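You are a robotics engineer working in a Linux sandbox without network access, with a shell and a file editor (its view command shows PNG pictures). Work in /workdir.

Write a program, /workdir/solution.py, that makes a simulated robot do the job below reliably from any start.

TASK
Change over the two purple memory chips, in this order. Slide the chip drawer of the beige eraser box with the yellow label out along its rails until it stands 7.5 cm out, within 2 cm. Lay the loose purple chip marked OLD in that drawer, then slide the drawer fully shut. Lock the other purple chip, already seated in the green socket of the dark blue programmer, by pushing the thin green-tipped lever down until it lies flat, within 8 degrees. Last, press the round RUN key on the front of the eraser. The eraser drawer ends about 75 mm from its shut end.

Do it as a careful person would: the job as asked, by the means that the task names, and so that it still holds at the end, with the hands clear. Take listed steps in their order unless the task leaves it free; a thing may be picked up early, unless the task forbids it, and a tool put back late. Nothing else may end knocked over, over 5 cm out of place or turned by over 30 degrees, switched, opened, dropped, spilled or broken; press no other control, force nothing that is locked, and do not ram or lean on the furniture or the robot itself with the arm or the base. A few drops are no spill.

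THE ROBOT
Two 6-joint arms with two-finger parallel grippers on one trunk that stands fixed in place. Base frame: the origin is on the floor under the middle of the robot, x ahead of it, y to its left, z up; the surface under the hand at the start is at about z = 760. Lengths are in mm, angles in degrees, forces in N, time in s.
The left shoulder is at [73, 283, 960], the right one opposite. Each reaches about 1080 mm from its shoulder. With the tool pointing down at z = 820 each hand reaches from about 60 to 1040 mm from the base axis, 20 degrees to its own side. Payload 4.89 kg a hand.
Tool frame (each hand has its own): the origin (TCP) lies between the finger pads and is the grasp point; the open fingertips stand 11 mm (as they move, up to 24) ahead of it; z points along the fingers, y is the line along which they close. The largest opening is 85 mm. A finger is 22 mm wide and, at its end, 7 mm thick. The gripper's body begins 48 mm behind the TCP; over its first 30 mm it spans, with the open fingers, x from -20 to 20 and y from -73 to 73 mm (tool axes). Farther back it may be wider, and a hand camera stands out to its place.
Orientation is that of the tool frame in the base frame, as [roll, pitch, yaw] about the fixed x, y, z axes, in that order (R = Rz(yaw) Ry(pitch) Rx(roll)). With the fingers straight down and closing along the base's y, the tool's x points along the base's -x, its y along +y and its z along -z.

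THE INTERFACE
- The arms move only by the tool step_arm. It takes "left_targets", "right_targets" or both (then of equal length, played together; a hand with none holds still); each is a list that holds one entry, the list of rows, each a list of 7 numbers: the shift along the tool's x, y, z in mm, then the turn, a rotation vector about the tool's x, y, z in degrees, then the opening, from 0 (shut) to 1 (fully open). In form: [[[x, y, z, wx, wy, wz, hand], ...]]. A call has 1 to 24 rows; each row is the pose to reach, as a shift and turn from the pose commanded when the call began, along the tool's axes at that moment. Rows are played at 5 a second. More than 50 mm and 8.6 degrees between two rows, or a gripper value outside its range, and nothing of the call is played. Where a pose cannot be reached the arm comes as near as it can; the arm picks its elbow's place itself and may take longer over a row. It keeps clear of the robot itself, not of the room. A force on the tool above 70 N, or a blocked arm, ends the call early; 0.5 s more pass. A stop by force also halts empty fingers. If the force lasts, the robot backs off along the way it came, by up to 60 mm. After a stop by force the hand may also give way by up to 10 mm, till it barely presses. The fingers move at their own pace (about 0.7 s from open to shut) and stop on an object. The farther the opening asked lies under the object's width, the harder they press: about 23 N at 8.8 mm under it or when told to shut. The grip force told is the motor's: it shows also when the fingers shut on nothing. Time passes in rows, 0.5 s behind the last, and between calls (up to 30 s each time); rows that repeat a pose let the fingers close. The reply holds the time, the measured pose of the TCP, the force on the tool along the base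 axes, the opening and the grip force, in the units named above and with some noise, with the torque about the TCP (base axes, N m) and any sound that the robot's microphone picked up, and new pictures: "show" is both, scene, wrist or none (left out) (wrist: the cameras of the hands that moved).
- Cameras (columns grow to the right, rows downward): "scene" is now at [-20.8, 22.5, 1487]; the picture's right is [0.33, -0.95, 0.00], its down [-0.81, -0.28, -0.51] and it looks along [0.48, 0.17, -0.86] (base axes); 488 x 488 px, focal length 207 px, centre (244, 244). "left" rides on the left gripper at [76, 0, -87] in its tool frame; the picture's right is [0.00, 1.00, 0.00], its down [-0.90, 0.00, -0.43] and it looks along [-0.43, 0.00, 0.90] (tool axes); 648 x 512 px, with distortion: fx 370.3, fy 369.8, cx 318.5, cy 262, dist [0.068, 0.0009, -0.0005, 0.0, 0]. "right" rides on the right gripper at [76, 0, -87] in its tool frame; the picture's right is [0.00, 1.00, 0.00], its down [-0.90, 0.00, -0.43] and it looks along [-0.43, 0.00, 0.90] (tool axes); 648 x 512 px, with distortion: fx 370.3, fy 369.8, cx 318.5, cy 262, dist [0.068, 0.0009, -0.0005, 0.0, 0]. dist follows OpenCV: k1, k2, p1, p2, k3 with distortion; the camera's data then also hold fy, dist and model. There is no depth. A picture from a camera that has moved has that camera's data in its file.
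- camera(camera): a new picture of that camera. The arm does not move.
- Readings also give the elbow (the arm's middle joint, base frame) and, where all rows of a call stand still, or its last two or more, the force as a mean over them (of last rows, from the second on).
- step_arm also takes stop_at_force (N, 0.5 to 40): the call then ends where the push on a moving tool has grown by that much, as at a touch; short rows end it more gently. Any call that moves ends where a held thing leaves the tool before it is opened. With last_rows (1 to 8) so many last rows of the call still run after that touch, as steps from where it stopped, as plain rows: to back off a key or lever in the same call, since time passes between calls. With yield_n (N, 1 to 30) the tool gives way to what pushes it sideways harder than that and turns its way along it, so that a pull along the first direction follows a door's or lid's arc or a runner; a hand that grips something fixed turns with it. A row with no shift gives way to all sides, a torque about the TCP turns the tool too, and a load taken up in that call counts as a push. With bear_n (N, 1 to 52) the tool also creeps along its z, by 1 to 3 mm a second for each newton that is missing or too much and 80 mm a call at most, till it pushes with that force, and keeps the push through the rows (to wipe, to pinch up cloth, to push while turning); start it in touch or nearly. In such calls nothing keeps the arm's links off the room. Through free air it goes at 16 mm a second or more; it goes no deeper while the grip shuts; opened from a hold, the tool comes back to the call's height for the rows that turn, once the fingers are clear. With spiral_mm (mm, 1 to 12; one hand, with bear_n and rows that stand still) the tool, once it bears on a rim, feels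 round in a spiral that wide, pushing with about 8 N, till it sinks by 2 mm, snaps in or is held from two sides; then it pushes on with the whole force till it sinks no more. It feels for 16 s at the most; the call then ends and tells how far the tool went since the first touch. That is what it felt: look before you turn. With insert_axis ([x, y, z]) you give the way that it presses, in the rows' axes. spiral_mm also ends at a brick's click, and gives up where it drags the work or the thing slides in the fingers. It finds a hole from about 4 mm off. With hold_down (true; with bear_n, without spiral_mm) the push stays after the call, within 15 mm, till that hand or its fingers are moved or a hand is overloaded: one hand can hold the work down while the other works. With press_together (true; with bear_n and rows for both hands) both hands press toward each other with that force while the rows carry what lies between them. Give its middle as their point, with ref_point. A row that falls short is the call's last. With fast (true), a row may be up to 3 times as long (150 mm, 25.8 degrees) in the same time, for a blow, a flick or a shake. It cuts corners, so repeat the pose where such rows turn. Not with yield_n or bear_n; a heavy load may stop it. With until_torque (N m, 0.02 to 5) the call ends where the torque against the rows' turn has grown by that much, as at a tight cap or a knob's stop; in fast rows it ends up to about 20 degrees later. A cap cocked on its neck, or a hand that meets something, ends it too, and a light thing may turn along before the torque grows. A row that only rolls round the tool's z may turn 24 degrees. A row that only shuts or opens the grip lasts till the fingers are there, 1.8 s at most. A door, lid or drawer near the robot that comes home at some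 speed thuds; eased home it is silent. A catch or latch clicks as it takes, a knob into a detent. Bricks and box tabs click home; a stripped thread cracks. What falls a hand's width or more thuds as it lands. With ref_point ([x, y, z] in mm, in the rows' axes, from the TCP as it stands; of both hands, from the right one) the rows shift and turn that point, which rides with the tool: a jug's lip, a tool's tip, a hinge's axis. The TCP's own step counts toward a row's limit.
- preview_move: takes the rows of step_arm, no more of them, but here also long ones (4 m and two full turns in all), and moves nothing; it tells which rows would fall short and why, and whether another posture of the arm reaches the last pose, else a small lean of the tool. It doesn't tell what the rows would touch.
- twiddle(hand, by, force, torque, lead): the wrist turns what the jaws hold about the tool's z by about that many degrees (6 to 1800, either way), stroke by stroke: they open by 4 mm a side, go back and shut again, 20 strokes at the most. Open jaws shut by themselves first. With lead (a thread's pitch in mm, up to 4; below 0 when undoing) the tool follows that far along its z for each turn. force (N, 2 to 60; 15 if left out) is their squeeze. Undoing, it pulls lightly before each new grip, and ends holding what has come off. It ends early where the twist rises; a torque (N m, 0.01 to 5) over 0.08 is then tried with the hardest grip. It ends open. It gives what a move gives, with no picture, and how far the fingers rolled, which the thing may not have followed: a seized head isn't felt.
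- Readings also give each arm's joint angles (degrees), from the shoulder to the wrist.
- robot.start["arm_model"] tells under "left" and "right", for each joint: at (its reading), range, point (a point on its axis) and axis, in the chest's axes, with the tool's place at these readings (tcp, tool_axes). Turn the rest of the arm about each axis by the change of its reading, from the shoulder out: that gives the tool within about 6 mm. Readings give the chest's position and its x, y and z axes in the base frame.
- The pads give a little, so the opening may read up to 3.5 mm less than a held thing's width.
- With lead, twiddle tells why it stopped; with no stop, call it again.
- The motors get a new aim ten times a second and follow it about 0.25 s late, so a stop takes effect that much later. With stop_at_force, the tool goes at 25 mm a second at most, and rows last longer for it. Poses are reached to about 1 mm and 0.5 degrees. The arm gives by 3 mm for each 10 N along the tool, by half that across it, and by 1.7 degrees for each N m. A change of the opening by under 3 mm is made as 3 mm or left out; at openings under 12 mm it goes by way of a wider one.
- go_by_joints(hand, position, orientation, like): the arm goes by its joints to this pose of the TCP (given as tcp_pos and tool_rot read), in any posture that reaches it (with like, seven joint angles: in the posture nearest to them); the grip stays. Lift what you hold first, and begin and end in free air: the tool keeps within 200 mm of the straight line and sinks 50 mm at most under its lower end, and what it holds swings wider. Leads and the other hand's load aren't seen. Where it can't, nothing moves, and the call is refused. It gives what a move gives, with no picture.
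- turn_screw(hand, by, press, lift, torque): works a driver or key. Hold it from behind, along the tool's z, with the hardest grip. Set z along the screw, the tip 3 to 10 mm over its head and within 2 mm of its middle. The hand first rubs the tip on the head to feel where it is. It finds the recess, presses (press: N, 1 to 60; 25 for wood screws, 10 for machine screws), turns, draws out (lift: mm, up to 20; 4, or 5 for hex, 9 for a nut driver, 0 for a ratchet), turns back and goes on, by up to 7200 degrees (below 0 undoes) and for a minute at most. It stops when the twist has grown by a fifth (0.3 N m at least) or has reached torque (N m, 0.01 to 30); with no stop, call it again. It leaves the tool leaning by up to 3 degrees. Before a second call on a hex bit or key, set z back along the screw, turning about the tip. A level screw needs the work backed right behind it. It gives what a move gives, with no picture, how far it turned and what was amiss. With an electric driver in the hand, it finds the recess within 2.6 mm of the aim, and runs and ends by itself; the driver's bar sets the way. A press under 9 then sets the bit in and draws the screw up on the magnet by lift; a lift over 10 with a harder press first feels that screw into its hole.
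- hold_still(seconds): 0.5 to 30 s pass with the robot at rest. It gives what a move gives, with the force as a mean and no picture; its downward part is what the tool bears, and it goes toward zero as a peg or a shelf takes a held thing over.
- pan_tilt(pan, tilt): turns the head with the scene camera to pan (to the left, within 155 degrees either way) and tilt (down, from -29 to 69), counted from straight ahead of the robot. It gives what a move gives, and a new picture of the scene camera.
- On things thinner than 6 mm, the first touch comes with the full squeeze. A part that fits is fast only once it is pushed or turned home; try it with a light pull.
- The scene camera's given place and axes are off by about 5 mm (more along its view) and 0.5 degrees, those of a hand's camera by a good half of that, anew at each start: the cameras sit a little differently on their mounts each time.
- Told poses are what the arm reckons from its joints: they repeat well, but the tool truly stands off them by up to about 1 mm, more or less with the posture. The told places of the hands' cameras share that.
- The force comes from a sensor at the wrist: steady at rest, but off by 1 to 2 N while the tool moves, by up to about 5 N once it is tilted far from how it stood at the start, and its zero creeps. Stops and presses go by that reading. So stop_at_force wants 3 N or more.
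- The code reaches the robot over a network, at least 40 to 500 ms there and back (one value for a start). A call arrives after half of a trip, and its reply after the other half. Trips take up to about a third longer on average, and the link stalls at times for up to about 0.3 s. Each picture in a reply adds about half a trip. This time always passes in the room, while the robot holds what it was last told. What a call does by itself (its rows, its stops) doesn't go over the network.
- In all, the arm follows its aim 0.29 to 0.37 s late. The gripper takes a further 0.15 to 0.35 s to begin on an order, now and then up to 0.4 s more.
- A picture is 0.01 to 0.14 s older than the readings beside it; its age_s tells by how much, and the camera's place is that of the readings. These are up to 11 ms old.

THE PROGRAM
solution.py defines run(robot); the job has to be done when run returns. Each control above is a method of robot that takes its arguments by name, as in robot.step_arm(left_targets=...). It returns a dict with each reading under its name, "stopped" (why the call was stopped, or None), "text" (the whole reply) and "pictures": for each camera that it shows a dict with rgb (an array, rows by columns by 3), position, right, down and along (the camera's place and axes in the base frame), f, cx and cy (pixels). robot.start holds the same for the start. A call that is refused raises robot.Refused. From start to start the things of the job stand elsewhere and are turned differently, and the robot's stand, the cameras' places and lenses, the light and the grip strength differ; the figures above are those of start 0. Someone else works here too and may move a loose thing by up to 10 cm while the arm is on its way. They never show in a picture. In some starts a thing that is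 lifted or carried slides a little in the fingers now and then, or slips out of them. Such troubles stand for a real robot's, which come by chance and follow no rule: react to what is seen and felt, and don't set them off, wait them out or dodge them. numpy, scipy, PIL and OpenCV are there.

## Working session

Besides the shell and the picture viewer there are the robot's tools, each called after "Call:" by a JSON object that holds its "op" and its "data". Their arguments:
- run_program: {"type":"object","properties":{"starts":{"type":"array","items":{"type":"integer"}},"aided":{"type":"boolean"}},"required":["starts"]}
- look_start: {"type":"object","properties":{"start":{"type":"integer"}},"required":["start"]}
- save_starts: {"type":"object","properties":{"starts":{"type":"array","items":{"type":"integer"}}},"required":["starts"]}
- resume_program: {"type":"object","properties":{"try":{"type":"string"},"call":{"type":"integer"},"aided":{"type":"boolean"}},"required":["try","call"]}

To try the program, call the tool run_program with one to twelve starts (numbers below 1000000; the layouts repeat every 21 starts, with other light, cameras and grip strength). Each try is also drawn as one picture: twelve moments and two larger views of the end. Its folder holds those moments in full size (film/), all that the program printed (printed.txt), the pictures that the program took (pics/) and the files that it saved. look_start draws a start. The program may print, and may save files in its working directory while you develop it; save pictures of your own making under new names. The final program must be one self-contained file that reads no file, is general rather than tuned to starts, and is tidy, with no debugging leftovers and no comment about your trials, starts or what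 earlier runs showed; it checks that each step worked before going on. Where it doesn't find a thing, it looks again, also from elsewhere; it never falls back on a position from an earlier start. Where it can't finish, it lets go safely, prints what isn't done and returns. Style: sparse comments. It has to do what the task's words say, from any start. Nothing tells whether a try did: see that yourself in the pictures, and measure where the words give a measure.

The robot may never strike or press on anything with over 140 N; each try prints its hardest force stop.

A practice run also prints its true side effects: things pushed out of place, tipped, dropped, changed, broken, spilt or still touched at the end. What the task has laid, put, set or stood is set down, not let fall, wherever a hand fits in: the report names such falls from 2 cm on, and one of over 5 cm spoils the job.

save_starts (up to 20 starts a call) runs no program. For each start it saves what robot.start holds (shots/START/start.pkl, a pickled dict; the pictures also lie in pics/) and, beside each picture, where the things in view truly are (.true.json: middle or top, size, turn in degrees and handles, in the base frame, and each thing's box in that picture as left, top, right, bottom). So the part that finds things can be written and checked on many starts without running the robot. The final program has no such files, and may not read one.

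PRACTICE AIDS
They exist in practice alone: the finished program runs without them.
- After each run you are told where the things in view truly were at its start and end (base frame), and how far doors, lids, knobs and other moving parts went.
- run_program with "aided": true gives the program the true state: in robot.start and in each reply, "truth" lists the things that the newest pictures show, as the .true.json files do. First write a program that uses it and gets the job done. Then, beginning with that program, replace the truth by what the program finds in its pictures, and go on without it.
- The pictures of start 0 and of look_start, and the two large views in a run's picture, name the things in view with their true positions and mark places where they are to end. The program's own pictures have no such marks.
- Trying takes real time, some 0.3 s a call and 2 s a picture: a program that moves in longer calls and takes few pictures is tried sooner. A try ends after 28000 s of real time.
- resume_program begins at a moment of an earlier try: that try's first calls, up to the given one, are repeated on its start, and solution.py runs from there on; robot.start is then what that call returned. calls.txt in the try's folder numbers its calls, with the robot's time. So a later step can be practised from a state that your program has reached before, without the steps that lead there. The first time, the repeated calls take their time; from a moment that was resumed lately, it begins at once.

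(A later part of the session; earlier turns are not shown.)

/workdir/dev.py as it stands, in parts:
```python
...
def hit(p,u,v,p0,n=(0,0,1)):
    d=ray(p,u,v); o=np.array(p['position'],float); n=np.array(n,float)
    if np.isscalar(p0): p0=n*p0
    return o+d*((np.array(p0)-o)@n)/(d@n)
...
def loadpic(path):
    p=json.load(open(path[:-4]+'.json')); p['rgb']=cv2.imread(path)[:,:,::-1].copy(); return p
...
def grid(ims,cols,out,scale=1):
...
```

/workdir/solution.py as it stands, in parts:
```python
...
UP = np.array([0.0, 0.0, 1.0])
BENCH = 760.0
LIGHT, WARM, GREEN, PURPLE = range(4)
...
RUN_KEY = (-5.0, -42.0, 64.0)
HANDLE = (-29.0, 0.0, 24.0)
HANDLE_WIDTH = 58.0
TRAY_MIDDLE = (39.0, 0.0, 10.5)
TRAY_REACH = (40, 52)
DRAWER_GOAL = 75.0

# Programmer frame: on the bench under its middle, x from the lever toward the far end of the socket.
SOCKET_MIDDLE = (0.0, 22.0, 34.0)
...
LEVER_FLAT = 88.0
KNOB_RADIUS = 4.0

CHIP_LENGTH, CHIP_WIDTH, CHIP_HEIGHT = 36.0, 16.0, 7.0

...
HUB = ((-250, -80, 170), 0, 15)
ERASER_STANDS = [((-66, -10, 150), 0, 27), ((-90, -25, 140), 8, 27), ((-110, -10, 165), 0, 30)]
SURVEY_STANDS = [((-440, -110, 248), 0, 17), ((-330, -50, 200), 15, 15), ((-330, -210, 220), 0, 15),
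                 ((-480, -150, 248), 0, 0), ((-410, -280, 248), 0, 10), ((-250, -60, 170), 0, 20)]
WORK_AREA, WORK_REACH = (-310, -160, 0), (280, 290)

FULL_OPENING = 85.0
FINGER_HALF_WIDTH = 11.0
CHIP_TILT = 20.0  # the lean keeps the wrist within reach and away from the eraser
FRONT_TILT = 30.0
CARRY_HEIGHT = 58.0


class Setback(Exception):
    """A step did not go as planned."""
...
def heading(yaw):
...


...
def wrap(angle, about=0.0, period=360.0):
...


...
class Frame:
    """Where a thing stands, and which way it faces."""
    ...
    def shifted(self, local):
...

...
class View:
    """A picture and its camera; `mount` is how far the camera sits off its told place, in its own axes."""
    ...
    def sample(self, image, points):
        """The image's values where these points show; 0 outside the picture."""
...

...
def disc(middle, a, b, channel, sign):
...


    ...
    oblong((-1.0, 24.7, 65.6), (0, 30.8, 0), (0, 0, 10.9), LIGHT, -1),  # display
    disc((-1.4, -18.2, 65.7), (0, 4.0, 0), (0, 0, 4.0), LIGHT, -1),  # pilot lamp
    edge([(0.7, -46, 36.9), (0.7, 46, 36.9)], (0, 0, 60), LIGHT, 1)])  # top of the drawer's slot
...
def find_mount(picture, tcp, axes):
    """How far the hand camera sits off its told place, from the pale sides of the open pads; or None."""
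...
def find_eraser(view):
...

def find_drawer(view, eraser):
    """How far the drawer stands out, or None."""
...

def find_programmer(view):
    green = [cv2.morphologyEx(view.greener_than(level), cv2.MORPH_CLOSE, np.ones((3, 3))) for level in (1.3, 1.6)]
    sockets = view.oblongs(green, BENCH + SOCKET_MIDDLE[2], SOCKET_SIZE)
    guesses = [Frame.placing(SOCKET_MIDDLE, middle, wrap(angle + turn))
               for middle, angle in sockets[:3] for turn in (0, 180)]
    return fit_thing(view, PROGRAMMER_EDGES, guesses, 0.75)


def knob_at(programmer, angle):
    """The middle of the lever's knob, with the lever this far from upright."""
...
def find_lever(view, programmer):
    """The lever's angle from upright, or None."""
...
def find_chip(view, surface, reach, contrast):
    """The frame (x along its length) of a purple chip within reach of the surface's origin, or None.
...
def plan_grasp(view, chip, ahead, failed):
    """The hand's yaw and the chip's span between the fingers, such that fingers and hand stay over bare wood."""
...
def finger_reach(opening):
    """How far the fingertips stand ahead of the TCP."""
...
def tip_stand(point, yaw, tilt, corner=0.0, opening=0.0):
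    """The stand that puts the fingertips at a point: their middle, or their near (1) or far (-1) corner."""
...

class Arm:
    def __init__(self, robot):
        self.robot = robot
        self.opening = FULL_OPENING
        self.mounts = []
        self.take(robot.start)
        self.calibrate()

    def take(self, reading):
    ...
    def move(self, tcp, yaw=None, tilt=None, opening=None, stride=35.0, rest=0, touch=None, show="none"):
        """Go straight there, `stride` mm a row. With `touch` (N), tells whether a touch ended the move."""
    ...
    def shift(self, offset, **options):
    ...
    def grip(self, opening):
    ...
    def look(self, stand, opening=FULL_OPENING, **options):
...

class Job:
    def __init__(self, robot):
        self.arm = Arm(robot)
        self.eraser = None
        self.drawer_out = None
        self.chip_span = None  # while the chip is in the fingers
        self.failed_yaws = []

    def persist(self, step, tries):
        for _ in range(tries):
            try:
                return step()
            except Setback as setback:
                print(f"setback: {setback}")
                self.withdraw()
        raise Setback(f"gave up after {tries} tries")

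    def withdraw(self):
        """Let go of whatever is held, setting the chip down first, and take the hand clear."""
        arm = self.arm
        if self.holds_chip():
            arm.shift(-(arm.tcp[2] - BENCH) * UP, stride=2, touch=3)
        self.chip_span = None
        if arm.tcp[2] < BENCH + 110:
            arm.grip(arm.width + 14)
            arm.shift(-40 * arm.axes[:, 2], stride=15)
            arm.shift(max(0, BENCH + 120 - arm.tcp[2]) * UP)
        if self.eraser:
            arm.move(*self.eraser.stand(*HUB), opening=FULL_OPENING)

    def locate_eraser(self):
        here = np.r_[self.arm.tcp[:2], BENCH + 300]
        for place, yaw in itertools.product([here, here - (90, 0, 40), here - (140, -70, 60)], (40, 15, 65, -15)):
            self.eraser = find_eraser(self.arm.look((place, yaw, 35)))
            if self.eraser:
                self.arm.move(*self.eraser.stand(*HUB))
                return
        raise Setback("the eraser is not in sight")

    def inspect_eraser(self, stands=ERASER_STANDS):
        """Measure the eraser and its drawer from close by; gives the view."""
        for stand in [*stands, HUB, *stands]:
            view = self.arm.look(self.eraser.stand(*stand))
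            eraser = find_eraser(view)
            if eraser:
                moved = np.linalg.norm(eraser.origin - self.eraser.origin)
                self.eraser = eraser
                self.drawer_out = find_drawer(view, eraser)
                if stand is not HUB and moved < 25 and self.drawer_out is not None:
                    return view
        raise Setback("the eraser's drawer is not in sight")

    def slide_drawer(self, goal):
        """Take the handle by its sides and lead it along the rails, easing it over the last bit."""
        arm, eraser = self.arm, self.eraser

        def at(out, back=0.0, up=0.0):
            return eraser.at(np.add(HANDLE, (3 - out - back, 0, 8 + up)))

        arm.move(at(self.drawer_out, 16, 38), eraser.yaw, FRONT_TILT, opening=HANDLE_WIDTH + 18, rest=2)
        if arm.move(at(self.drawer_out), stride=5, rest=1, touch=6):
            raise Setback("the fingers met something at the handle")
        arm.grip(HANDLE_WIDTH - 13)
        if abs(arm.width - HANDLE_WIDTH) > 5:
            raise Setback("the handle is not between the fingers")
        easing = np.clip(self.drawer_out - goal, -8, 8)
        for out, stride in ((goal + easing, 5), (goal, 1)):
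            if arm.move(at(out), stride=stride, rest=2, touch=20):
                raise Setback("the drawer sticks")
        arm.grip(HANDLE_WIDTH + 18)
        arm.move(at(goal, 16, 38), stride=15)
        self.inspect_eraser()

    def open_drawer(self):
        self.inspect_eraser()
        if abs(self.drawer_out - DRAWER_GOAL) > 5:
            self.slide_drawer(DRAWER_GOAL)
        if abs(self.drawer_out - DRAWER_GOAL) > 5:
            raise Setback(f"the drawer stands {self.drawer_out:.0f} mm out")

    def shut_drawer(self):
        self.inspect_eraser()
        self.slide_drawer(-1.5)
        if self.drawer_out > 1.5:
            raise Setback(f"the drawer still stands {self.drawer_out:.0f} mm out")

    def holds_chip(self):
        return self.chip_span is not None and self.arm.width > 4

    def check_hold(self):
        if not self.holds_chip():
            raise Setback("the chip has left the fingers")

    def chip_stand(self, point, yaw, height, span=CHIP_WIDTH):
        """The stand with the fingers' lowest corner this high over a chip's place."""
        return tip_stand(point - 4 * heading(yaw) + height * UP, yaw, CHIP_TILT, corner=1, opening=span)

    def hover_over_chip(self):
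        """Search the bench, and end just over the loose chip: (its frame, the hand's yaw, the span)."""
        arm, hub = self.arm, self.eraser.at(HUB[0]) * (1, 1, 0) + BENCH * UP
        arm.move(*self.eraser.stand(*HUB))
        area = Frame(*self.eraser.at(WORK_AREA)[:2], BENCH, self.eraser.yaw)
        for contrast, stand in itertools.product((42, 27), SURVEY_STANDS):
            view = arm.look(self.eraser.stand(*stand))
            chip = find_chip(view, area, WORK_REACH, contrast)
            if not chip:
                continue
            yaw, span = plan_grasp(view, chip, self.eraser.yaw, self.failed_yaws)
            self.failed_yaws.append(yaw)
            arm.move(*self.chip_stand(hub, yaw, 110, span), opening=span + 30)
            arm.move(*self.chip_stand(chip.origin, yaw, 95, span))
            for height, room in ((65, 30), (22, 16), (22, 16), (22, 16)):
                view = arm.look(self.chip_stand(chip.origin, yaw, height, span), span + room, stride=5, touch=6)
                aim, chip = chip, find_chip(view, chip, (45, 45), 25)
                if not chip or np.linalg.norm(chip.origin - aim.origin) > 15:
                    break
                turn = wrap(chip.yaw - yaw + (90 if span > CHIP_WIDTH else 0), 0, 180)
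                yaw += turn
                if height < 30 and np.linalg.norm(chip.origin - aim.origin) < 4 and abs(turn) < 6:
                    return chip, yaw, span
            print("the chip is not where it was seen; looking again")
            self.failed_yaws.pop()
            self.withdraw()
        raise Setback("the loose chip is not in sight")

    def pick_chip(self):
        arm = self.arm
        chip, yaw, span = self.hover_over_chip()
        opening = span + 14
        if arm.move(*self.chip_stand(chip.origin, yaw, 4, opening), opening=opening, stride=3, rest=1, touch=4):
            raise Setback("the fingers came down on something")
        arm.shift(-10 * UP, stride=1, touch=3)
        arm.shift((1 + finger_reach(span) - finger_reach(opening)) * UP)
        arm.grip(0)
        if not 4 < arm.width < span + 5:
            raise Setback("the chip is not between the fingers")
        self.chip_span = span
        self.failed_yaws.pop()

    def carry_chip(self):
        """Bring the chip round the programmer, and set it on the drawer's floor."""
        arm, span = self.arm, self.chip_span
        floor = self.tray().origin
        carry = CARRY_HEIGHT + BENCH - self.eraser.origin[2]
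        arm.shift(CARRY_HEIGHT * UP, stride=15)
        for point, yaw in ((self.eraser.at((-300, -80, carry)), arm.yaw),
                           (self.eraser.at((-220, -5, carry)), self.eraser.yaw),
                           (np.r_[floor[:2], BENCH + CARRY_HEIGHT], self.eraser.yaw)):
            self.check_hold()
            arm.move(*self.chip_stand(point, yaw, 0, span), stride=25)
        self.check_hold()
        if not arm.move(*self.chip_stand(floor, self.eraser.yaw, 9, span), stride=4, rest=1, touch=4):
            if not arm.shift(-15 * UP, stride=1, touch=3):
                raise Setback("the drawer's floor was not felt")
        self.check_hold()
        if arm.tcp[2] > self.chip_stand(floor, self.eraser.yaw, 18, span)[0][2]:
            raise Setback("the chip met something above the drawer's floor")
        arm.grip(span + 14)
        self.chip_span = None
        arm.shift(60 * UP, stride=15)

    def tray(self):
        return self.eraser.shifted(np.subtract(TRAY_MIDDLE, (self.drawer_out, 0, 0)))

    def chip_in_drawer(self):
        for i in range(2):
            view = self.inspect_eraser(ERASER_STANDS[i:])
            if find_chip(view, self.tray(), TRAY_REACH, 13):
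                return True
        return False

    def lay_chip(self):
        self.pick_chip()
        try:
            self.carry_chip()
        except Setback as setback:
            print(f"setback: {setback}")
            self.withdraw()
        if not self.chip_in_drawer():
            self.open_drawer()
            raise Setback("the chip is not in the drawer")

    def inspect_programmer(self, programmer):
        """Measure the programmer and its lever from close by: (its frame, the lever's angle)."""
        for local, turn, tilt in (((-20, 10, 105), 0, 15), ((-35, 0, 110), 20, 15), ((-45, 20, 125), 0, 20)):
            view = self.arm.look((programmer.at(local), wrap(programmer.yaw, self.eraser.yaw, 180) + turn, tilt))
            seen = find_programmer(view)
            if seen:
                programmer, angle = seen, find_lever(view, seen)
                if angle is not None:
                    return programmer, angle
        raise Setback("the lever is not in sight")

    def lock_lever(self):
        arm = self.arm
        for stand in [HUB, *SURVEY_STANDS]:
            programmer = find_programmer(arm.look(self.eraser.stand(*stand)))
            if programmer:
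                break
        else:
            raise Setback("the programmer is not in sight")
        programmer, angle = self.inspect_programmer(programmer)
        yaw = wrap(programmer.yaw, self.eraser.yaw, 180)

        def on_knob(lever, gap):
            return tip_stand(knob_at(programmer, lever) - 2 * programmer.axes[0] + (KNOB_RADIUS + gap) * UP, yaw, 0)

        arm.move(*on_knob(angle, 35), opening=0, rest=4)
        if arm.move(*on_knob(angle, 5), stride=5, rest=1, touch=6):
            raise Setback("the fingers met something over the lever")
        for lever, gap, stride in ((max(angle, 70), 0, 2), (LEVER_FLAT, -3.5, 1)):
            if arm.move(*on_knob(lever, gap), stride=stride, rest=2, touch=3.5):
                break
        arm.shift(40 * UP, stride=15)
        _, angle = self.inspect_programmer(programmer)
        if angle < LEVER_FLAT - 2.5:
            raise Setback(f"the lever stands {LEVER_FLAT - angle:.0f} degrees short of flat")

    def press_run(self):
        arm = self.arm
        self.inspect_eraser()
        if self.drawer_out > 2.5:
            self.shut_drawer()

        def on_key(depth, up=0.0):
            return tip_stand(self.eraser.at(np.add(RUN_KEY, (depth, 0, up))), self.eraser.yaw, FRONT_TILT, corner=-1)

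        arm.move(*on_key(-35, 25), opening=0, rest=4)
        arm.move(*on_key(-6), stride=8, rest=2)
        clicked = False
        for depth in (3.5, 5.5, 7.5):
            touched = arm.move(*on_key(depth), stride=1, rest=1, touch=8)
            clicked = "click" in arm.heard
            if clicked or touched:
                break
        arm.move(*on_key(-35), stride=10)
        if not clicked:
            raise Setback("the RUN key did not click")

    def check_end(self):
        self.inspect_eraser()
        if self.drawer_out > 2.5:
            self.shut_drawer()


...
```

View /workdir/runs/007_start59/film.png

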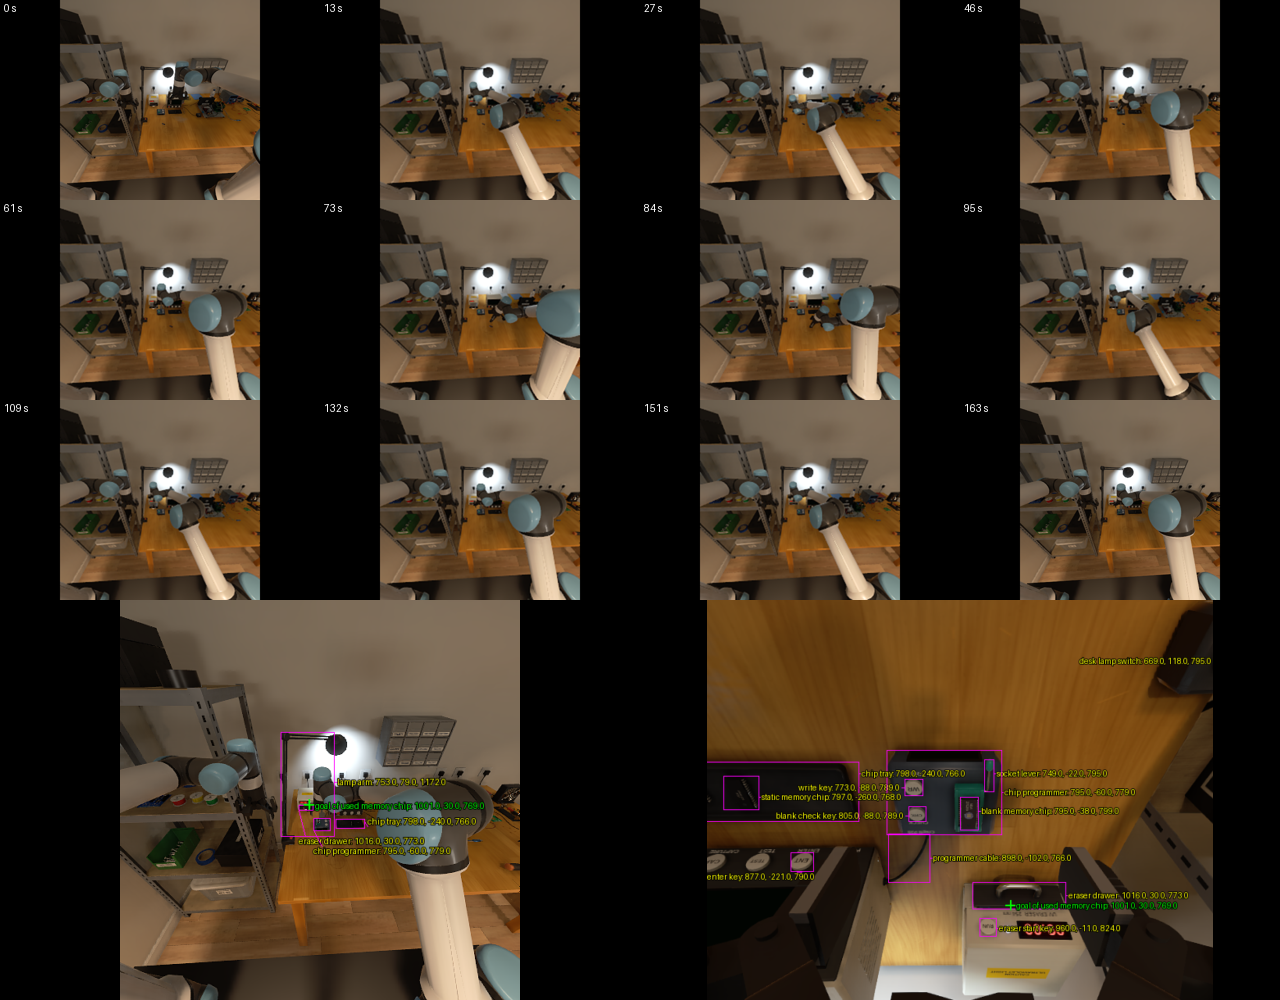

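```bash
cd /workdir && cat > pv.py <<'E'
import sys,glob,cv2
from dev import grid
d=glob.glob(f'runs/*_start{sys.argv[1]}'); d=sorted(d)[-1]
fs=sorted(glob.glob(d+'/pics/*right.png')); a,b=(int(sys.argv[2]),int(sys.argv[3])) if len(sys.argv)>3 else (0,99)
sc=float(sys.argv[4]) if len(sys.argv)>4 else .4
ims=[]
for f in fs[a:b]:
    im=cv2.imread(f)[::-1,::-1].copy(); cv2.putText(im,f.split('/')[-1][:3],(5,35),0,1.2,(0,255,0),2); ims.append(im)
grid(ims,min(len(ims),int(1560/(648*sc))),'v/s.png',sc); print(d,len(fs))
E
python3 pv.py 59
```

```text
runs/007_start59 19
```

View /workdir/v/s.png

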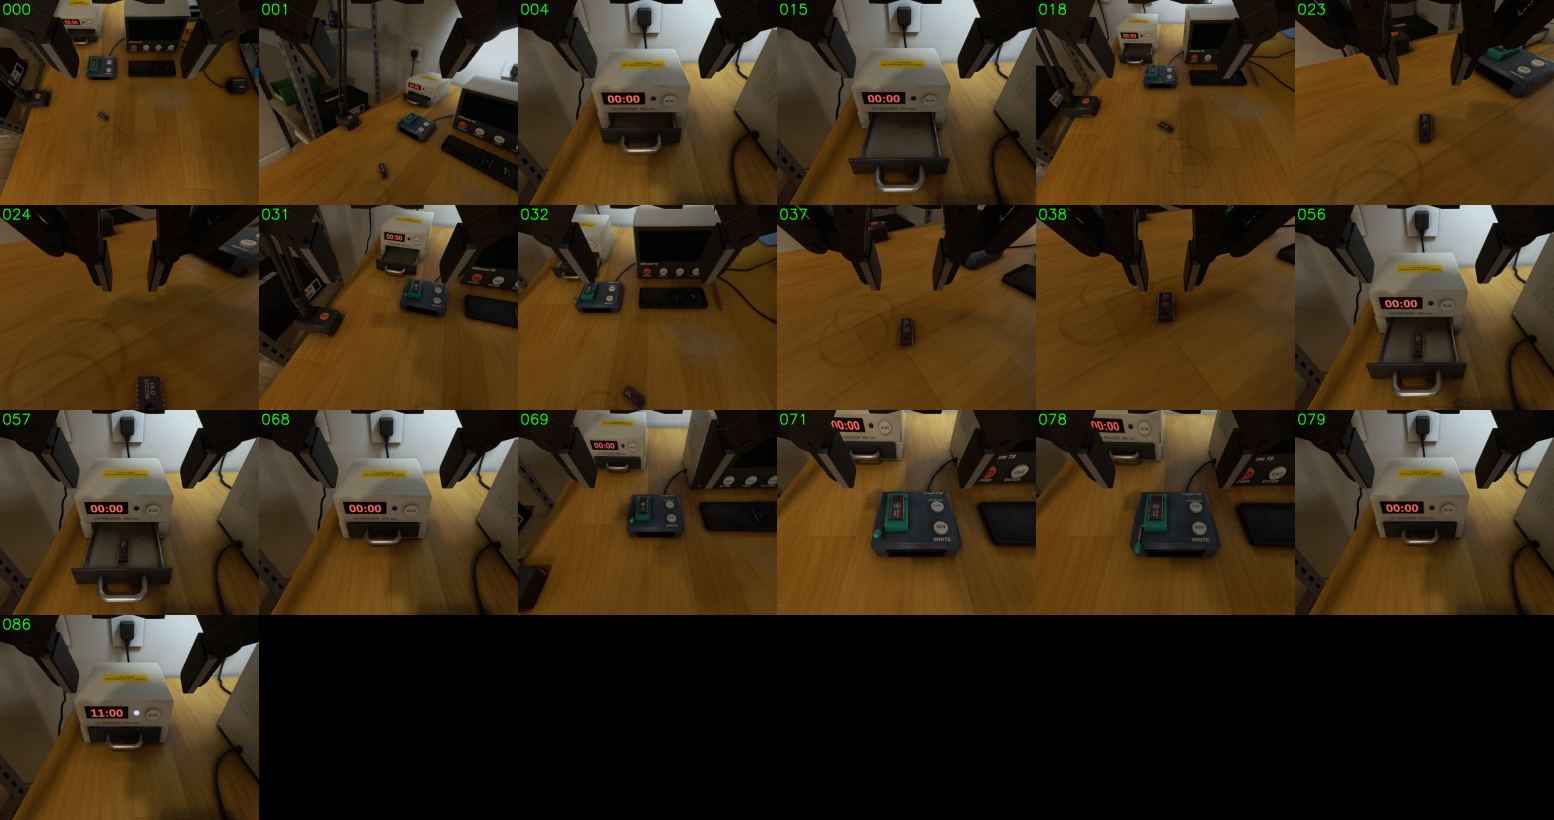

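```bash
cd /workdir && python3 - <<'E'
s=open('solution.py').read()
s=s.replace('''HANDLE = (-29.0''','''PILOT_LAMP = (-1.4, -18.2, 65.7)
HANDLE = (-29.0''')
s=s.replace("disc((-1.4, -18.2, 65.7), (0, 4.0, 0), (0, 0, 4.0), LIGHT, -1),  # pilot lamp","disc(PILOT_LAMP, (0, 4.0, 0), (0, 0, 4.0), LIGHT, -1),")
s=s.replace('''def find_programmer(view):''','''def is_running(view, eraser):
    """Whether the pilot lamp is lighter than the panel above and below it."""
    lamp, *panel = view.sample(view.b, eraser.at(PILOT_LAMP + np.outer([0, 9, -9], UP)))
    return lamp > np.mean(panel)


def find_programmer(view):''')
s=s.replace('''CARRY_HEIGHT = 58.0
''','''CARRY_HEIGHT = 45.0
''')
s=s.replace('''WORK_AREA, WORK_REACH = (-310, -160, 0), (280, 290)
''','''WORK_AREA, WORK_REACH = (-310, -160, 0), (280, 290)
MID_BENCH, LANE_MOUTH = (-300, -80, 0), (-220, -5, 0)  # the way round the programmer to the drawer
''')
s=s.replace('''        self.mounts = []
''','''        self.mounts = []
        self.heard = ""
''')
a=s.index('class Job:')
s=s[:a]+'''class Job:
    def __init__(self, robot):
        self.arm = Arm(robot)
        self.eraser = None
        self.drawer_out = None
        self.chip_span = None  # while the chip is in the fingers
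        self.attempts = []  # (place, yaw) of grasps that gave no hold

    def persist(self, step, tries):
        for _ in range(tries):
            try:
                return step()
            except Setback as setback:
                print(f"setback: {setback}")
                self.withdraw()
        raise Setback("no tries left")

    def withdraw(self):
        """Let go of whatever is held, setting the chip down first, and take the hand clear."""
        arm = self.arm
        if self.chip_span:
            arm.grip(0)
            if self.holds_chip():
                arm.shift((BENCH - arm.tcp[2]) * UP, stride=2, touch=3)
            self.chip_span = None
        if arm.tcp[2] < BENCH + 110:
            arm.grip(arm.width + 14)
            arm.shift(-40 * arm.axes[:, 2], stride=15)
            arm.shift(max(0, BENCH + 120 - arm.tcp[2]) * UP)
        if self.eraser:
            arm.move(*self.eraser.stand(*HUB), opening=FULL_OPENING)

    # -- the eraser

    def locate_eraser(self):
        here = np.r_[self.arm.tcp[:2], BENCH + 300]
        for place, yaw in itertools.product([here, here - (90, 0, 40), here - (140, -70, 60)], (40, 15, 65, -15)):
            self.eraser = find_eraser(self.arm.look((place, yaw, 35)))
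            if self.eraser:
                self.arm.move(*self.eraser.stand(*HUB))
                return
        raise Setback("the eraser is not in sight")

    def inspect_eraser(self, stands=ERASER_STANDS):
        """Measure the eraser and its drawer from close by; gives the view."""
        for stand in [*stands, HUB, *stands]:
            view = self.arm.look(self.eraser.stand(*stand))
            eraser = find_eraser(view)
            if eraser:
                moved = np.linalg.norm(eraser.origin - self.eraser.origin)
                self.eraser, self.drawer_out = eraser, find_drawer(view, eraser)
                if stand is not HUB and moved < 25 and self.drawer_out is not None:
                    return view
        raise Setback("the eraser's drawer is not in sight")

    def slide_drawer(self, goal):
        """Take the handle by its sides and lead it along the rails, easing it over the last bit."""
        arm, eraser = self.arm, self.eraser

        def at(out, back=0.0, up=0.0):
            return eraser.at(np.add(HANDLE, (3 - out - back, 0, 8 + up)))

        arm.move(at(self.drawer_out, 16, 38), eraser.yaw, FRONT_TILT, opening=HANDLE_WIDTH + 18, rest=2)
        if arm.move(at(self.drawer_out), stride=5, rest=1, touch=6):
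            raise Setback("the fingers met something at the handle")
        arm.grip(HANDLE_WIDTH - 13)
        if abs(arm.width - HANDLE_WIDTH) > 5:
            raise Setback("the handle is not between the fingers")
        for out, stride in ((goal + np.clip(self.drawer_out - goal, -8, 8), 5), (goal, 1)):
            if arm.move(at(out), stride=stride, rest=2, touch=20):
                raise Setback("the drawer sticks")
        arm.grip(HANDLE_WIDTH + 18)
        arm.move(at(goal, 16, 38), stride=15)
        self.inspect_eraser()

    def open_drawer(self):
        self.inspect_eraser()
        if abs(self.drawer_out - DRAWER_GOAL) > 5:
            self.slide_drawer(DRAWER_GOAL)
        if abs(self.drawer_out - DRAWER_GOAL) > 5:
            raise Setback(f"the drawer stands {self.drawer_out:.0f} mm out")

    def shut_drawer(self):
        self.inspect_eraser()
        self.slide_drawer(-1.5)
        if self.drawer_out > DRAWER_SHUT:
            raise Setback(f"the drawer still stands {self.drawer_out:.0f} mm out")

    def press_run(self):
        arm = self.arm
        self.inspect_eraser()
        if self.drawer_out > DRAWER_SHUT:
            self.shut_drawer()

        def on_key(depth, up=0.0):
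            return tip_stand(self.eraser.at(np.add(RUN_KEY, (depth, 0, up))), self.eraser.yaw, FRONT_TILT, corner=-1)

        arm.move(*on_key(-35, 25), opening=0, rest=4)
        if arm.move(*on_key(-6), stride=5, rest=2, touch=6):
            raise Setback("the fingers met something before the RUN key")
        for depth in (3.5, 5.5, 7.5):
            if arm.move(*on_key(depth), stride=1, rest=1, touch=8) or "click" in arm.heard:
                break
        arm.move(*on_key(-35), stride=10)
        if not is_running(self.inspect_eraser(), self.eraser):
            raise Setback("the eraser's pilot lamp is still dark")

    # -- the loose chip

    def attempts_near(self, chip):
        return [yaw for place, yaw in self.attempts if np.linalg.norm(place - chip.origin) < 15]

    def survey(self):
        """Search the bench for the loose chip, for a faint one on the second round: (its frame, the view)."""
        self.arm.move(*self.eraser.stand(*HUB))
        area = Frame(*self.eraser.at(WORK_AREA)[:2], BENCH, self.eraser.yaw)
        for contrast, stand in itertools.product((42, 27), SURVEY_STANDS):
            view = self.arm.look(self.eraser.stand(*stand))
            chip = find_chip(view, area, WORK_REACH, contrast)
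            if chip and len(self.attempts_near(chip)) < 3:
                return chip, view
        self.attempts.clear()
        raise Setback("the loose chip is not in sight")

    def close_in(self, chip, yaw, span):
        """Come down over the chip, looking on the way, as it may be moved meanwhile: (its frame, the hand's yaw)."""
        arm = self.arm
        arm.move(*chip_stand(self.eraser.at(MID_BENCH), yaw, 110, span), opening=span + 30)
        arm.move(*chip_stand(chip.origin, yaw, 95, span))
        for height, room in ((65, 30), (22, 16), (22, 16), (22, 16)):
            view = arm.look(chip_stand(chip.origin, yaw, height, span), span + room, stride=5, touch=6)
            aim, chip = chip, find_chip(view, chip, (45, 45), 25)
            miss = np.linalg.norm(chip.origin - aim.origin) if chip else np.inf
            if miss > 15:
                break
            turn = wrap(chip.yaw - yaw + (90 if span > CHIP_WIDTH else 0), period=180)
            yaw += turn
            if height < 30 and miss < 4 and abs(turn) < 6:
                return chip, yaw
        raise Setback("the chip is not where it was seen")

    def pick_chip(self):
        arm = self.arm
        chip, view = self.survey()
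        yaw, span = plan_grasp(view, chip, self.eraser.yaw, self.attempts_near(chip))
        self.attempts.append((chip.origin, yaw))
        chip, yaw = self.close_in(chip, yaw, span)
        opening = span + 14
        if arm.move(*chip_stand(chip.origin, yaw, 4, opening), opening=opening, stride=3, rest=1, touch=4):
            raise Setback("the fingers came down on something")
        arm.shift(-10 * UP, stride=1, touch=3)
        arm.shift((1 + finger_reach(span) - finger_reach(opening)) * UP)  # the tips advance as they shut
        arm.grip(0)
        if not 4 < arm.width < span + 5:
            raise Setback("the chip is not between the fingers")
        self.chip_span = span
        self.attempts.clear()

    def holds_chip(self):
        return self.arm.width > 4

    def check_hold(self):
        if not self.holds_chip():
            raise Setback("the chip has left the fingers")

    def tray(self):
        return self.eraser.shifted(np.subtract(TRAY_MIDDLE, (self.drawer_out, 0, 0)))

    def carry_chip(self):
        """Bring the chip round the programmer and lower it till it stands on the drawer's floor."""
        arm, eraser, span, floor = self.arm, self.eraser, self.chip_span, self.tray().origin
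        way = [(eraser.at(LANE_MOUTH), eraser.yaw), (floor, eraser.yaw)]
        if eraser.local(arm.tcp)[1] < LANE_MOUTH[1] - 35:
            way.insert(0, (eraser.at(MID_BENCH), arm.yaw))
        arm.shift(CARRY_HEIGHT * UP, stride=15)
        for point, yaw in way:
            self.check_hold()
            arm.move(*chip_stand(point, yaw, CARRY_HEIGHT, span), stride=25)
        self.check_hold()
        if not (arm.move(*chip_stand(floor, eraser.yaw, 9, span), stride=4, rest=1, touch=4)
                or arm.shift(-15 * UP, stride=1, touch=3)):
            raise Setback("the drawer's floor was not felt")
        if arm.tcp[2] > chip_stand(floor, eraser.yaw, 15, span)[0][2]:
            raise Setback("the chip met something above the drawer's floor")
        arm.grip(span + 14)
        self.chip_span = None
        arm.shift(60 * UP, stride=15)

    def lay_chip(self):
        self.pick_chip()
        try:
            self.carry_chip()
        except Setback as setback:
            print(f"setback: {setback}")
            self.withdraw()
        for stands in (ERASER_STANDS, ERASER_STANDS[1:]):
            if find_chip(self.inspect_eraser(stands), self.tray(), TRAY_REACH, 13):
                return
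        self.open_drawer()
        raise Setback("the chip is not in the drawer")

    # -- the programmer

    def locate_programmer(self):
        for stand in [HUB, *SURVEY_STANDS]:
            programmer = find_programmer(self.arm.look(self.eraser.stand(*stand)))
            if programmer:
                return programmer
        raise Setback("the programmer is not in sight")

    def inspect_programmer(self, programmer):
        """Measure the programmer and its lever from close by: (its frame, the lever's angle)."""
        for local, turn, tilt in PROGRAMMER_STANDS:
            view = self.arm.look((programmer.at(local), wrap(programmer.yaw, self.eraser.yaw, 180) + turn, tilt))
            seen = find_programmer(view)
            if seen:
                programmer, angle = seen, find_lever(view, seen)
                if angle is not None:
                    return programmer, angle
        raise Setback("the lever is not in sight")

    def lock_lever(self):
        """Push the knob down along its arc with the shut fingertips."""
        arm = self.arm
        programmer, angle = self.inspect_programmer(self.locate_programmer())
        yaw = wrap(programmer.yaw, self.eraser.yaw, 180)

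        def on_knob(lever, gap):
            return tip_stand(knob_at(programmer, lever) - 2 * programmer.axes[0] + (KNOB_RADIUS + gap) * UP, yaw, 0)

        arm.move(*on_knob(angle, 35), opening=0, rest=4)
        if arm.move(*on_knob(angle, 5), stride=5, rest=1, touch=6):
            raise Setback("the fingers met something over the lever")
        for lever, gap, stride in ((max(angle, 70), 0, 2), (LEVER_FLAT, -3.5, 1)):
            if arm.move(*on_knob(lever, gap), stride=stride, rest=2, touch=3.5):
                break
        arm.shift(40 * UP, stride=15)
        _, angle = self.inspect_programmer(programmer)
        if angle < LEVER_FLAT - 3:
            raise Setback(f"the lever stands {LEVER_FLAT - angle:.0f} degrees short of flat")


def run(robot):
    job = Job(robot)
    steps = [("find the eraser", job.locate_eraser, 1),
             ("slide the drawer out", job.open_drawer, 4),
             ("lay the OLD chip in the drawer", job.lay_chip, 9),
             ("shut the drawer", job.shut_drawer, 4),
             ("lock the socket lever", job.lock_lever, 4),
             ("press RUN", job.press_run, 2)]
    try:
        while steps:
            job.persist(*steps[0][1:])
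            steps.pop(0)
        print("all steps done")
    except (Setback, robot.Refused) as trouble:
        print(f"{trouble}; not done: {', '.join(name for name, _, _ in steps)}")
    try:
        job.withdraw()
    except (Setback, robot.Refused) as trouble:
        print(f"the hand may not be clear: {trouble}")
'''
s=s.replace('''DRAWER_GOAL = 75.0
''','''DRAWER_GOAL = 75.0
DRAWER_SHUT = 1.5
''')
s=s.replace('''KNOB_RADIUS = 4.0
''','''KNOB_RADIUS = 4.0
PROGRAMMER_STANDS = [((-20, 10, 105), 0, 15), ((-35, 0, 110), 20, 15), ((-45, 20, 125), 0, 20)]  # TCP, yaw, tilt
''')
s=s.replace('''class Arm:''','''def chip_stand(point, yaw, height, opening):
    """The stand with the fingers astride a chip's place and their lowest corner this high over it."""
    return tip_stand(point - 4 * heading(yaw) + height * UP, yaw, CHIP_TILT, corner=1, opening=opening)


class Arm:''')
open('solution.py','w').write(s)
E
cat > marg.py <<'E'
import sys,glob,numpy as np,cv2
from dev import loadpic
import solution as V
log=[]
fe=V.fit_edges
def spy(view,edges,*a):
    r=fe(view,edges,*a); log.append((id(edges),r[1])); return r
V.fit_edges=spy
def best(E): 
    s=[x[1] for x in log if x[0]==id(E)]; log.clear(); return round(float(max(s,default=0)),2)
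def pose(p):
    C=np.array([p['right'],p['down'],p['along']]); T=np.array([[0,1,0],[-.9035,0,-.4285],[-.4285,0,.9035]]); R=C.T@T
    return np.array(p['position'])-R@[76,0,-87],R
for d in sorted(sum([glob.glob(a) for a in sys.argv[1:]],[])):
    P=[loadpic(f) for f in sorted(glob.glob(d+'/pics/*right.png'))]
    ms=[];sh=[]
    for p in P[:3]:
        m=V.find_mount(p,*pose(p)); sh.append(best(V.PAD_EDGES))
        if m is not None: ms.append(m)
    m=np.median(ms,0); o=dict(pad=sh,spread=np.ptp(ms,0).max().round(1).item(),er=[],dr=[],out=[],pr=[],lev=[],lamp=[],tray=[])
    v=V.View(P[1],m); V.find_eraser(v); o['far']=best(V.ERASER_EDGES)
    for p in P[2:]:
        v=V.View(p,m); t,R=pose(p); tilt=np.degrees(np.arccos(-R[2,2]))
        if abs(tilt-27)<1.5:
            e=V.find_eraser(v); o['er'].append(best(V.ERASER_EDGES))
            if e:
                x=V.find_drawer(v,e); o['dr'].append(best(V.DRAWER_EDGES)); o['out'].append(x and round(float(x),1))
                l,*q=v.sample(v.b,e.at(V.PILOT_LAMP+np.outer([0,9,-9],V.UP))); o['lamp'].append(round(float(l/np.mean(q)),1))
                if x and x>50:
                    tr=e.shifted(np.subtract(V.TRAY_MIDDLE,(x,0,0))); o['tray'].append(max([c for c in (-99,5,9,13,17,21,25) if c==-99 or V.find_chip(v,tr,V.TRAY_REACH,c)])); log.clear()
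        if abs(tilt-15)<1.2 and t[2]<935:
            g=V.find_programmer(v); o['pr'].append(best(V.PROGRAMMER_EDGES))
            if g and t[2]<900: o['lev'].append(V.find_lever(v,g))
    print(d[9:],'bright',int(P[2]['rgb'].mean()),'pad',min(o['pad']),o['spread'],'far',o['far'],'er',min(o['er']),'dr',min(o['dr']),o['out'],'tray',o['tray'],'pr',o['pr'],o['lev'],'lamp',max(o['lamp'][:-1]),o['lamp'][-1])
E
python3 marg.py 'runs/007*'
```

```text
start45 bright 77 pad 0.72 0.1 far 1.0 er 0.88 dr 0.66 [30.1, 75.7, 75.6, 75.6, -0.6, 0.4, -0.6] tray [-99, 25, 25] pr [1.0, 0.98, 1.0] [47.0, 89.0] lamp 0.4 2.9
start59 bright 67 pad 0.77 0.0 far 1.0 er 0.94 dr 0.84 [29.7, 75.6, 75.5, 75.4, -1.3, -0.7, -0.9] tray [-99, 25, 25] pr [0.99, 1.0, 1.0] [47.5, 89.0] lamp 0.3 3.0
```

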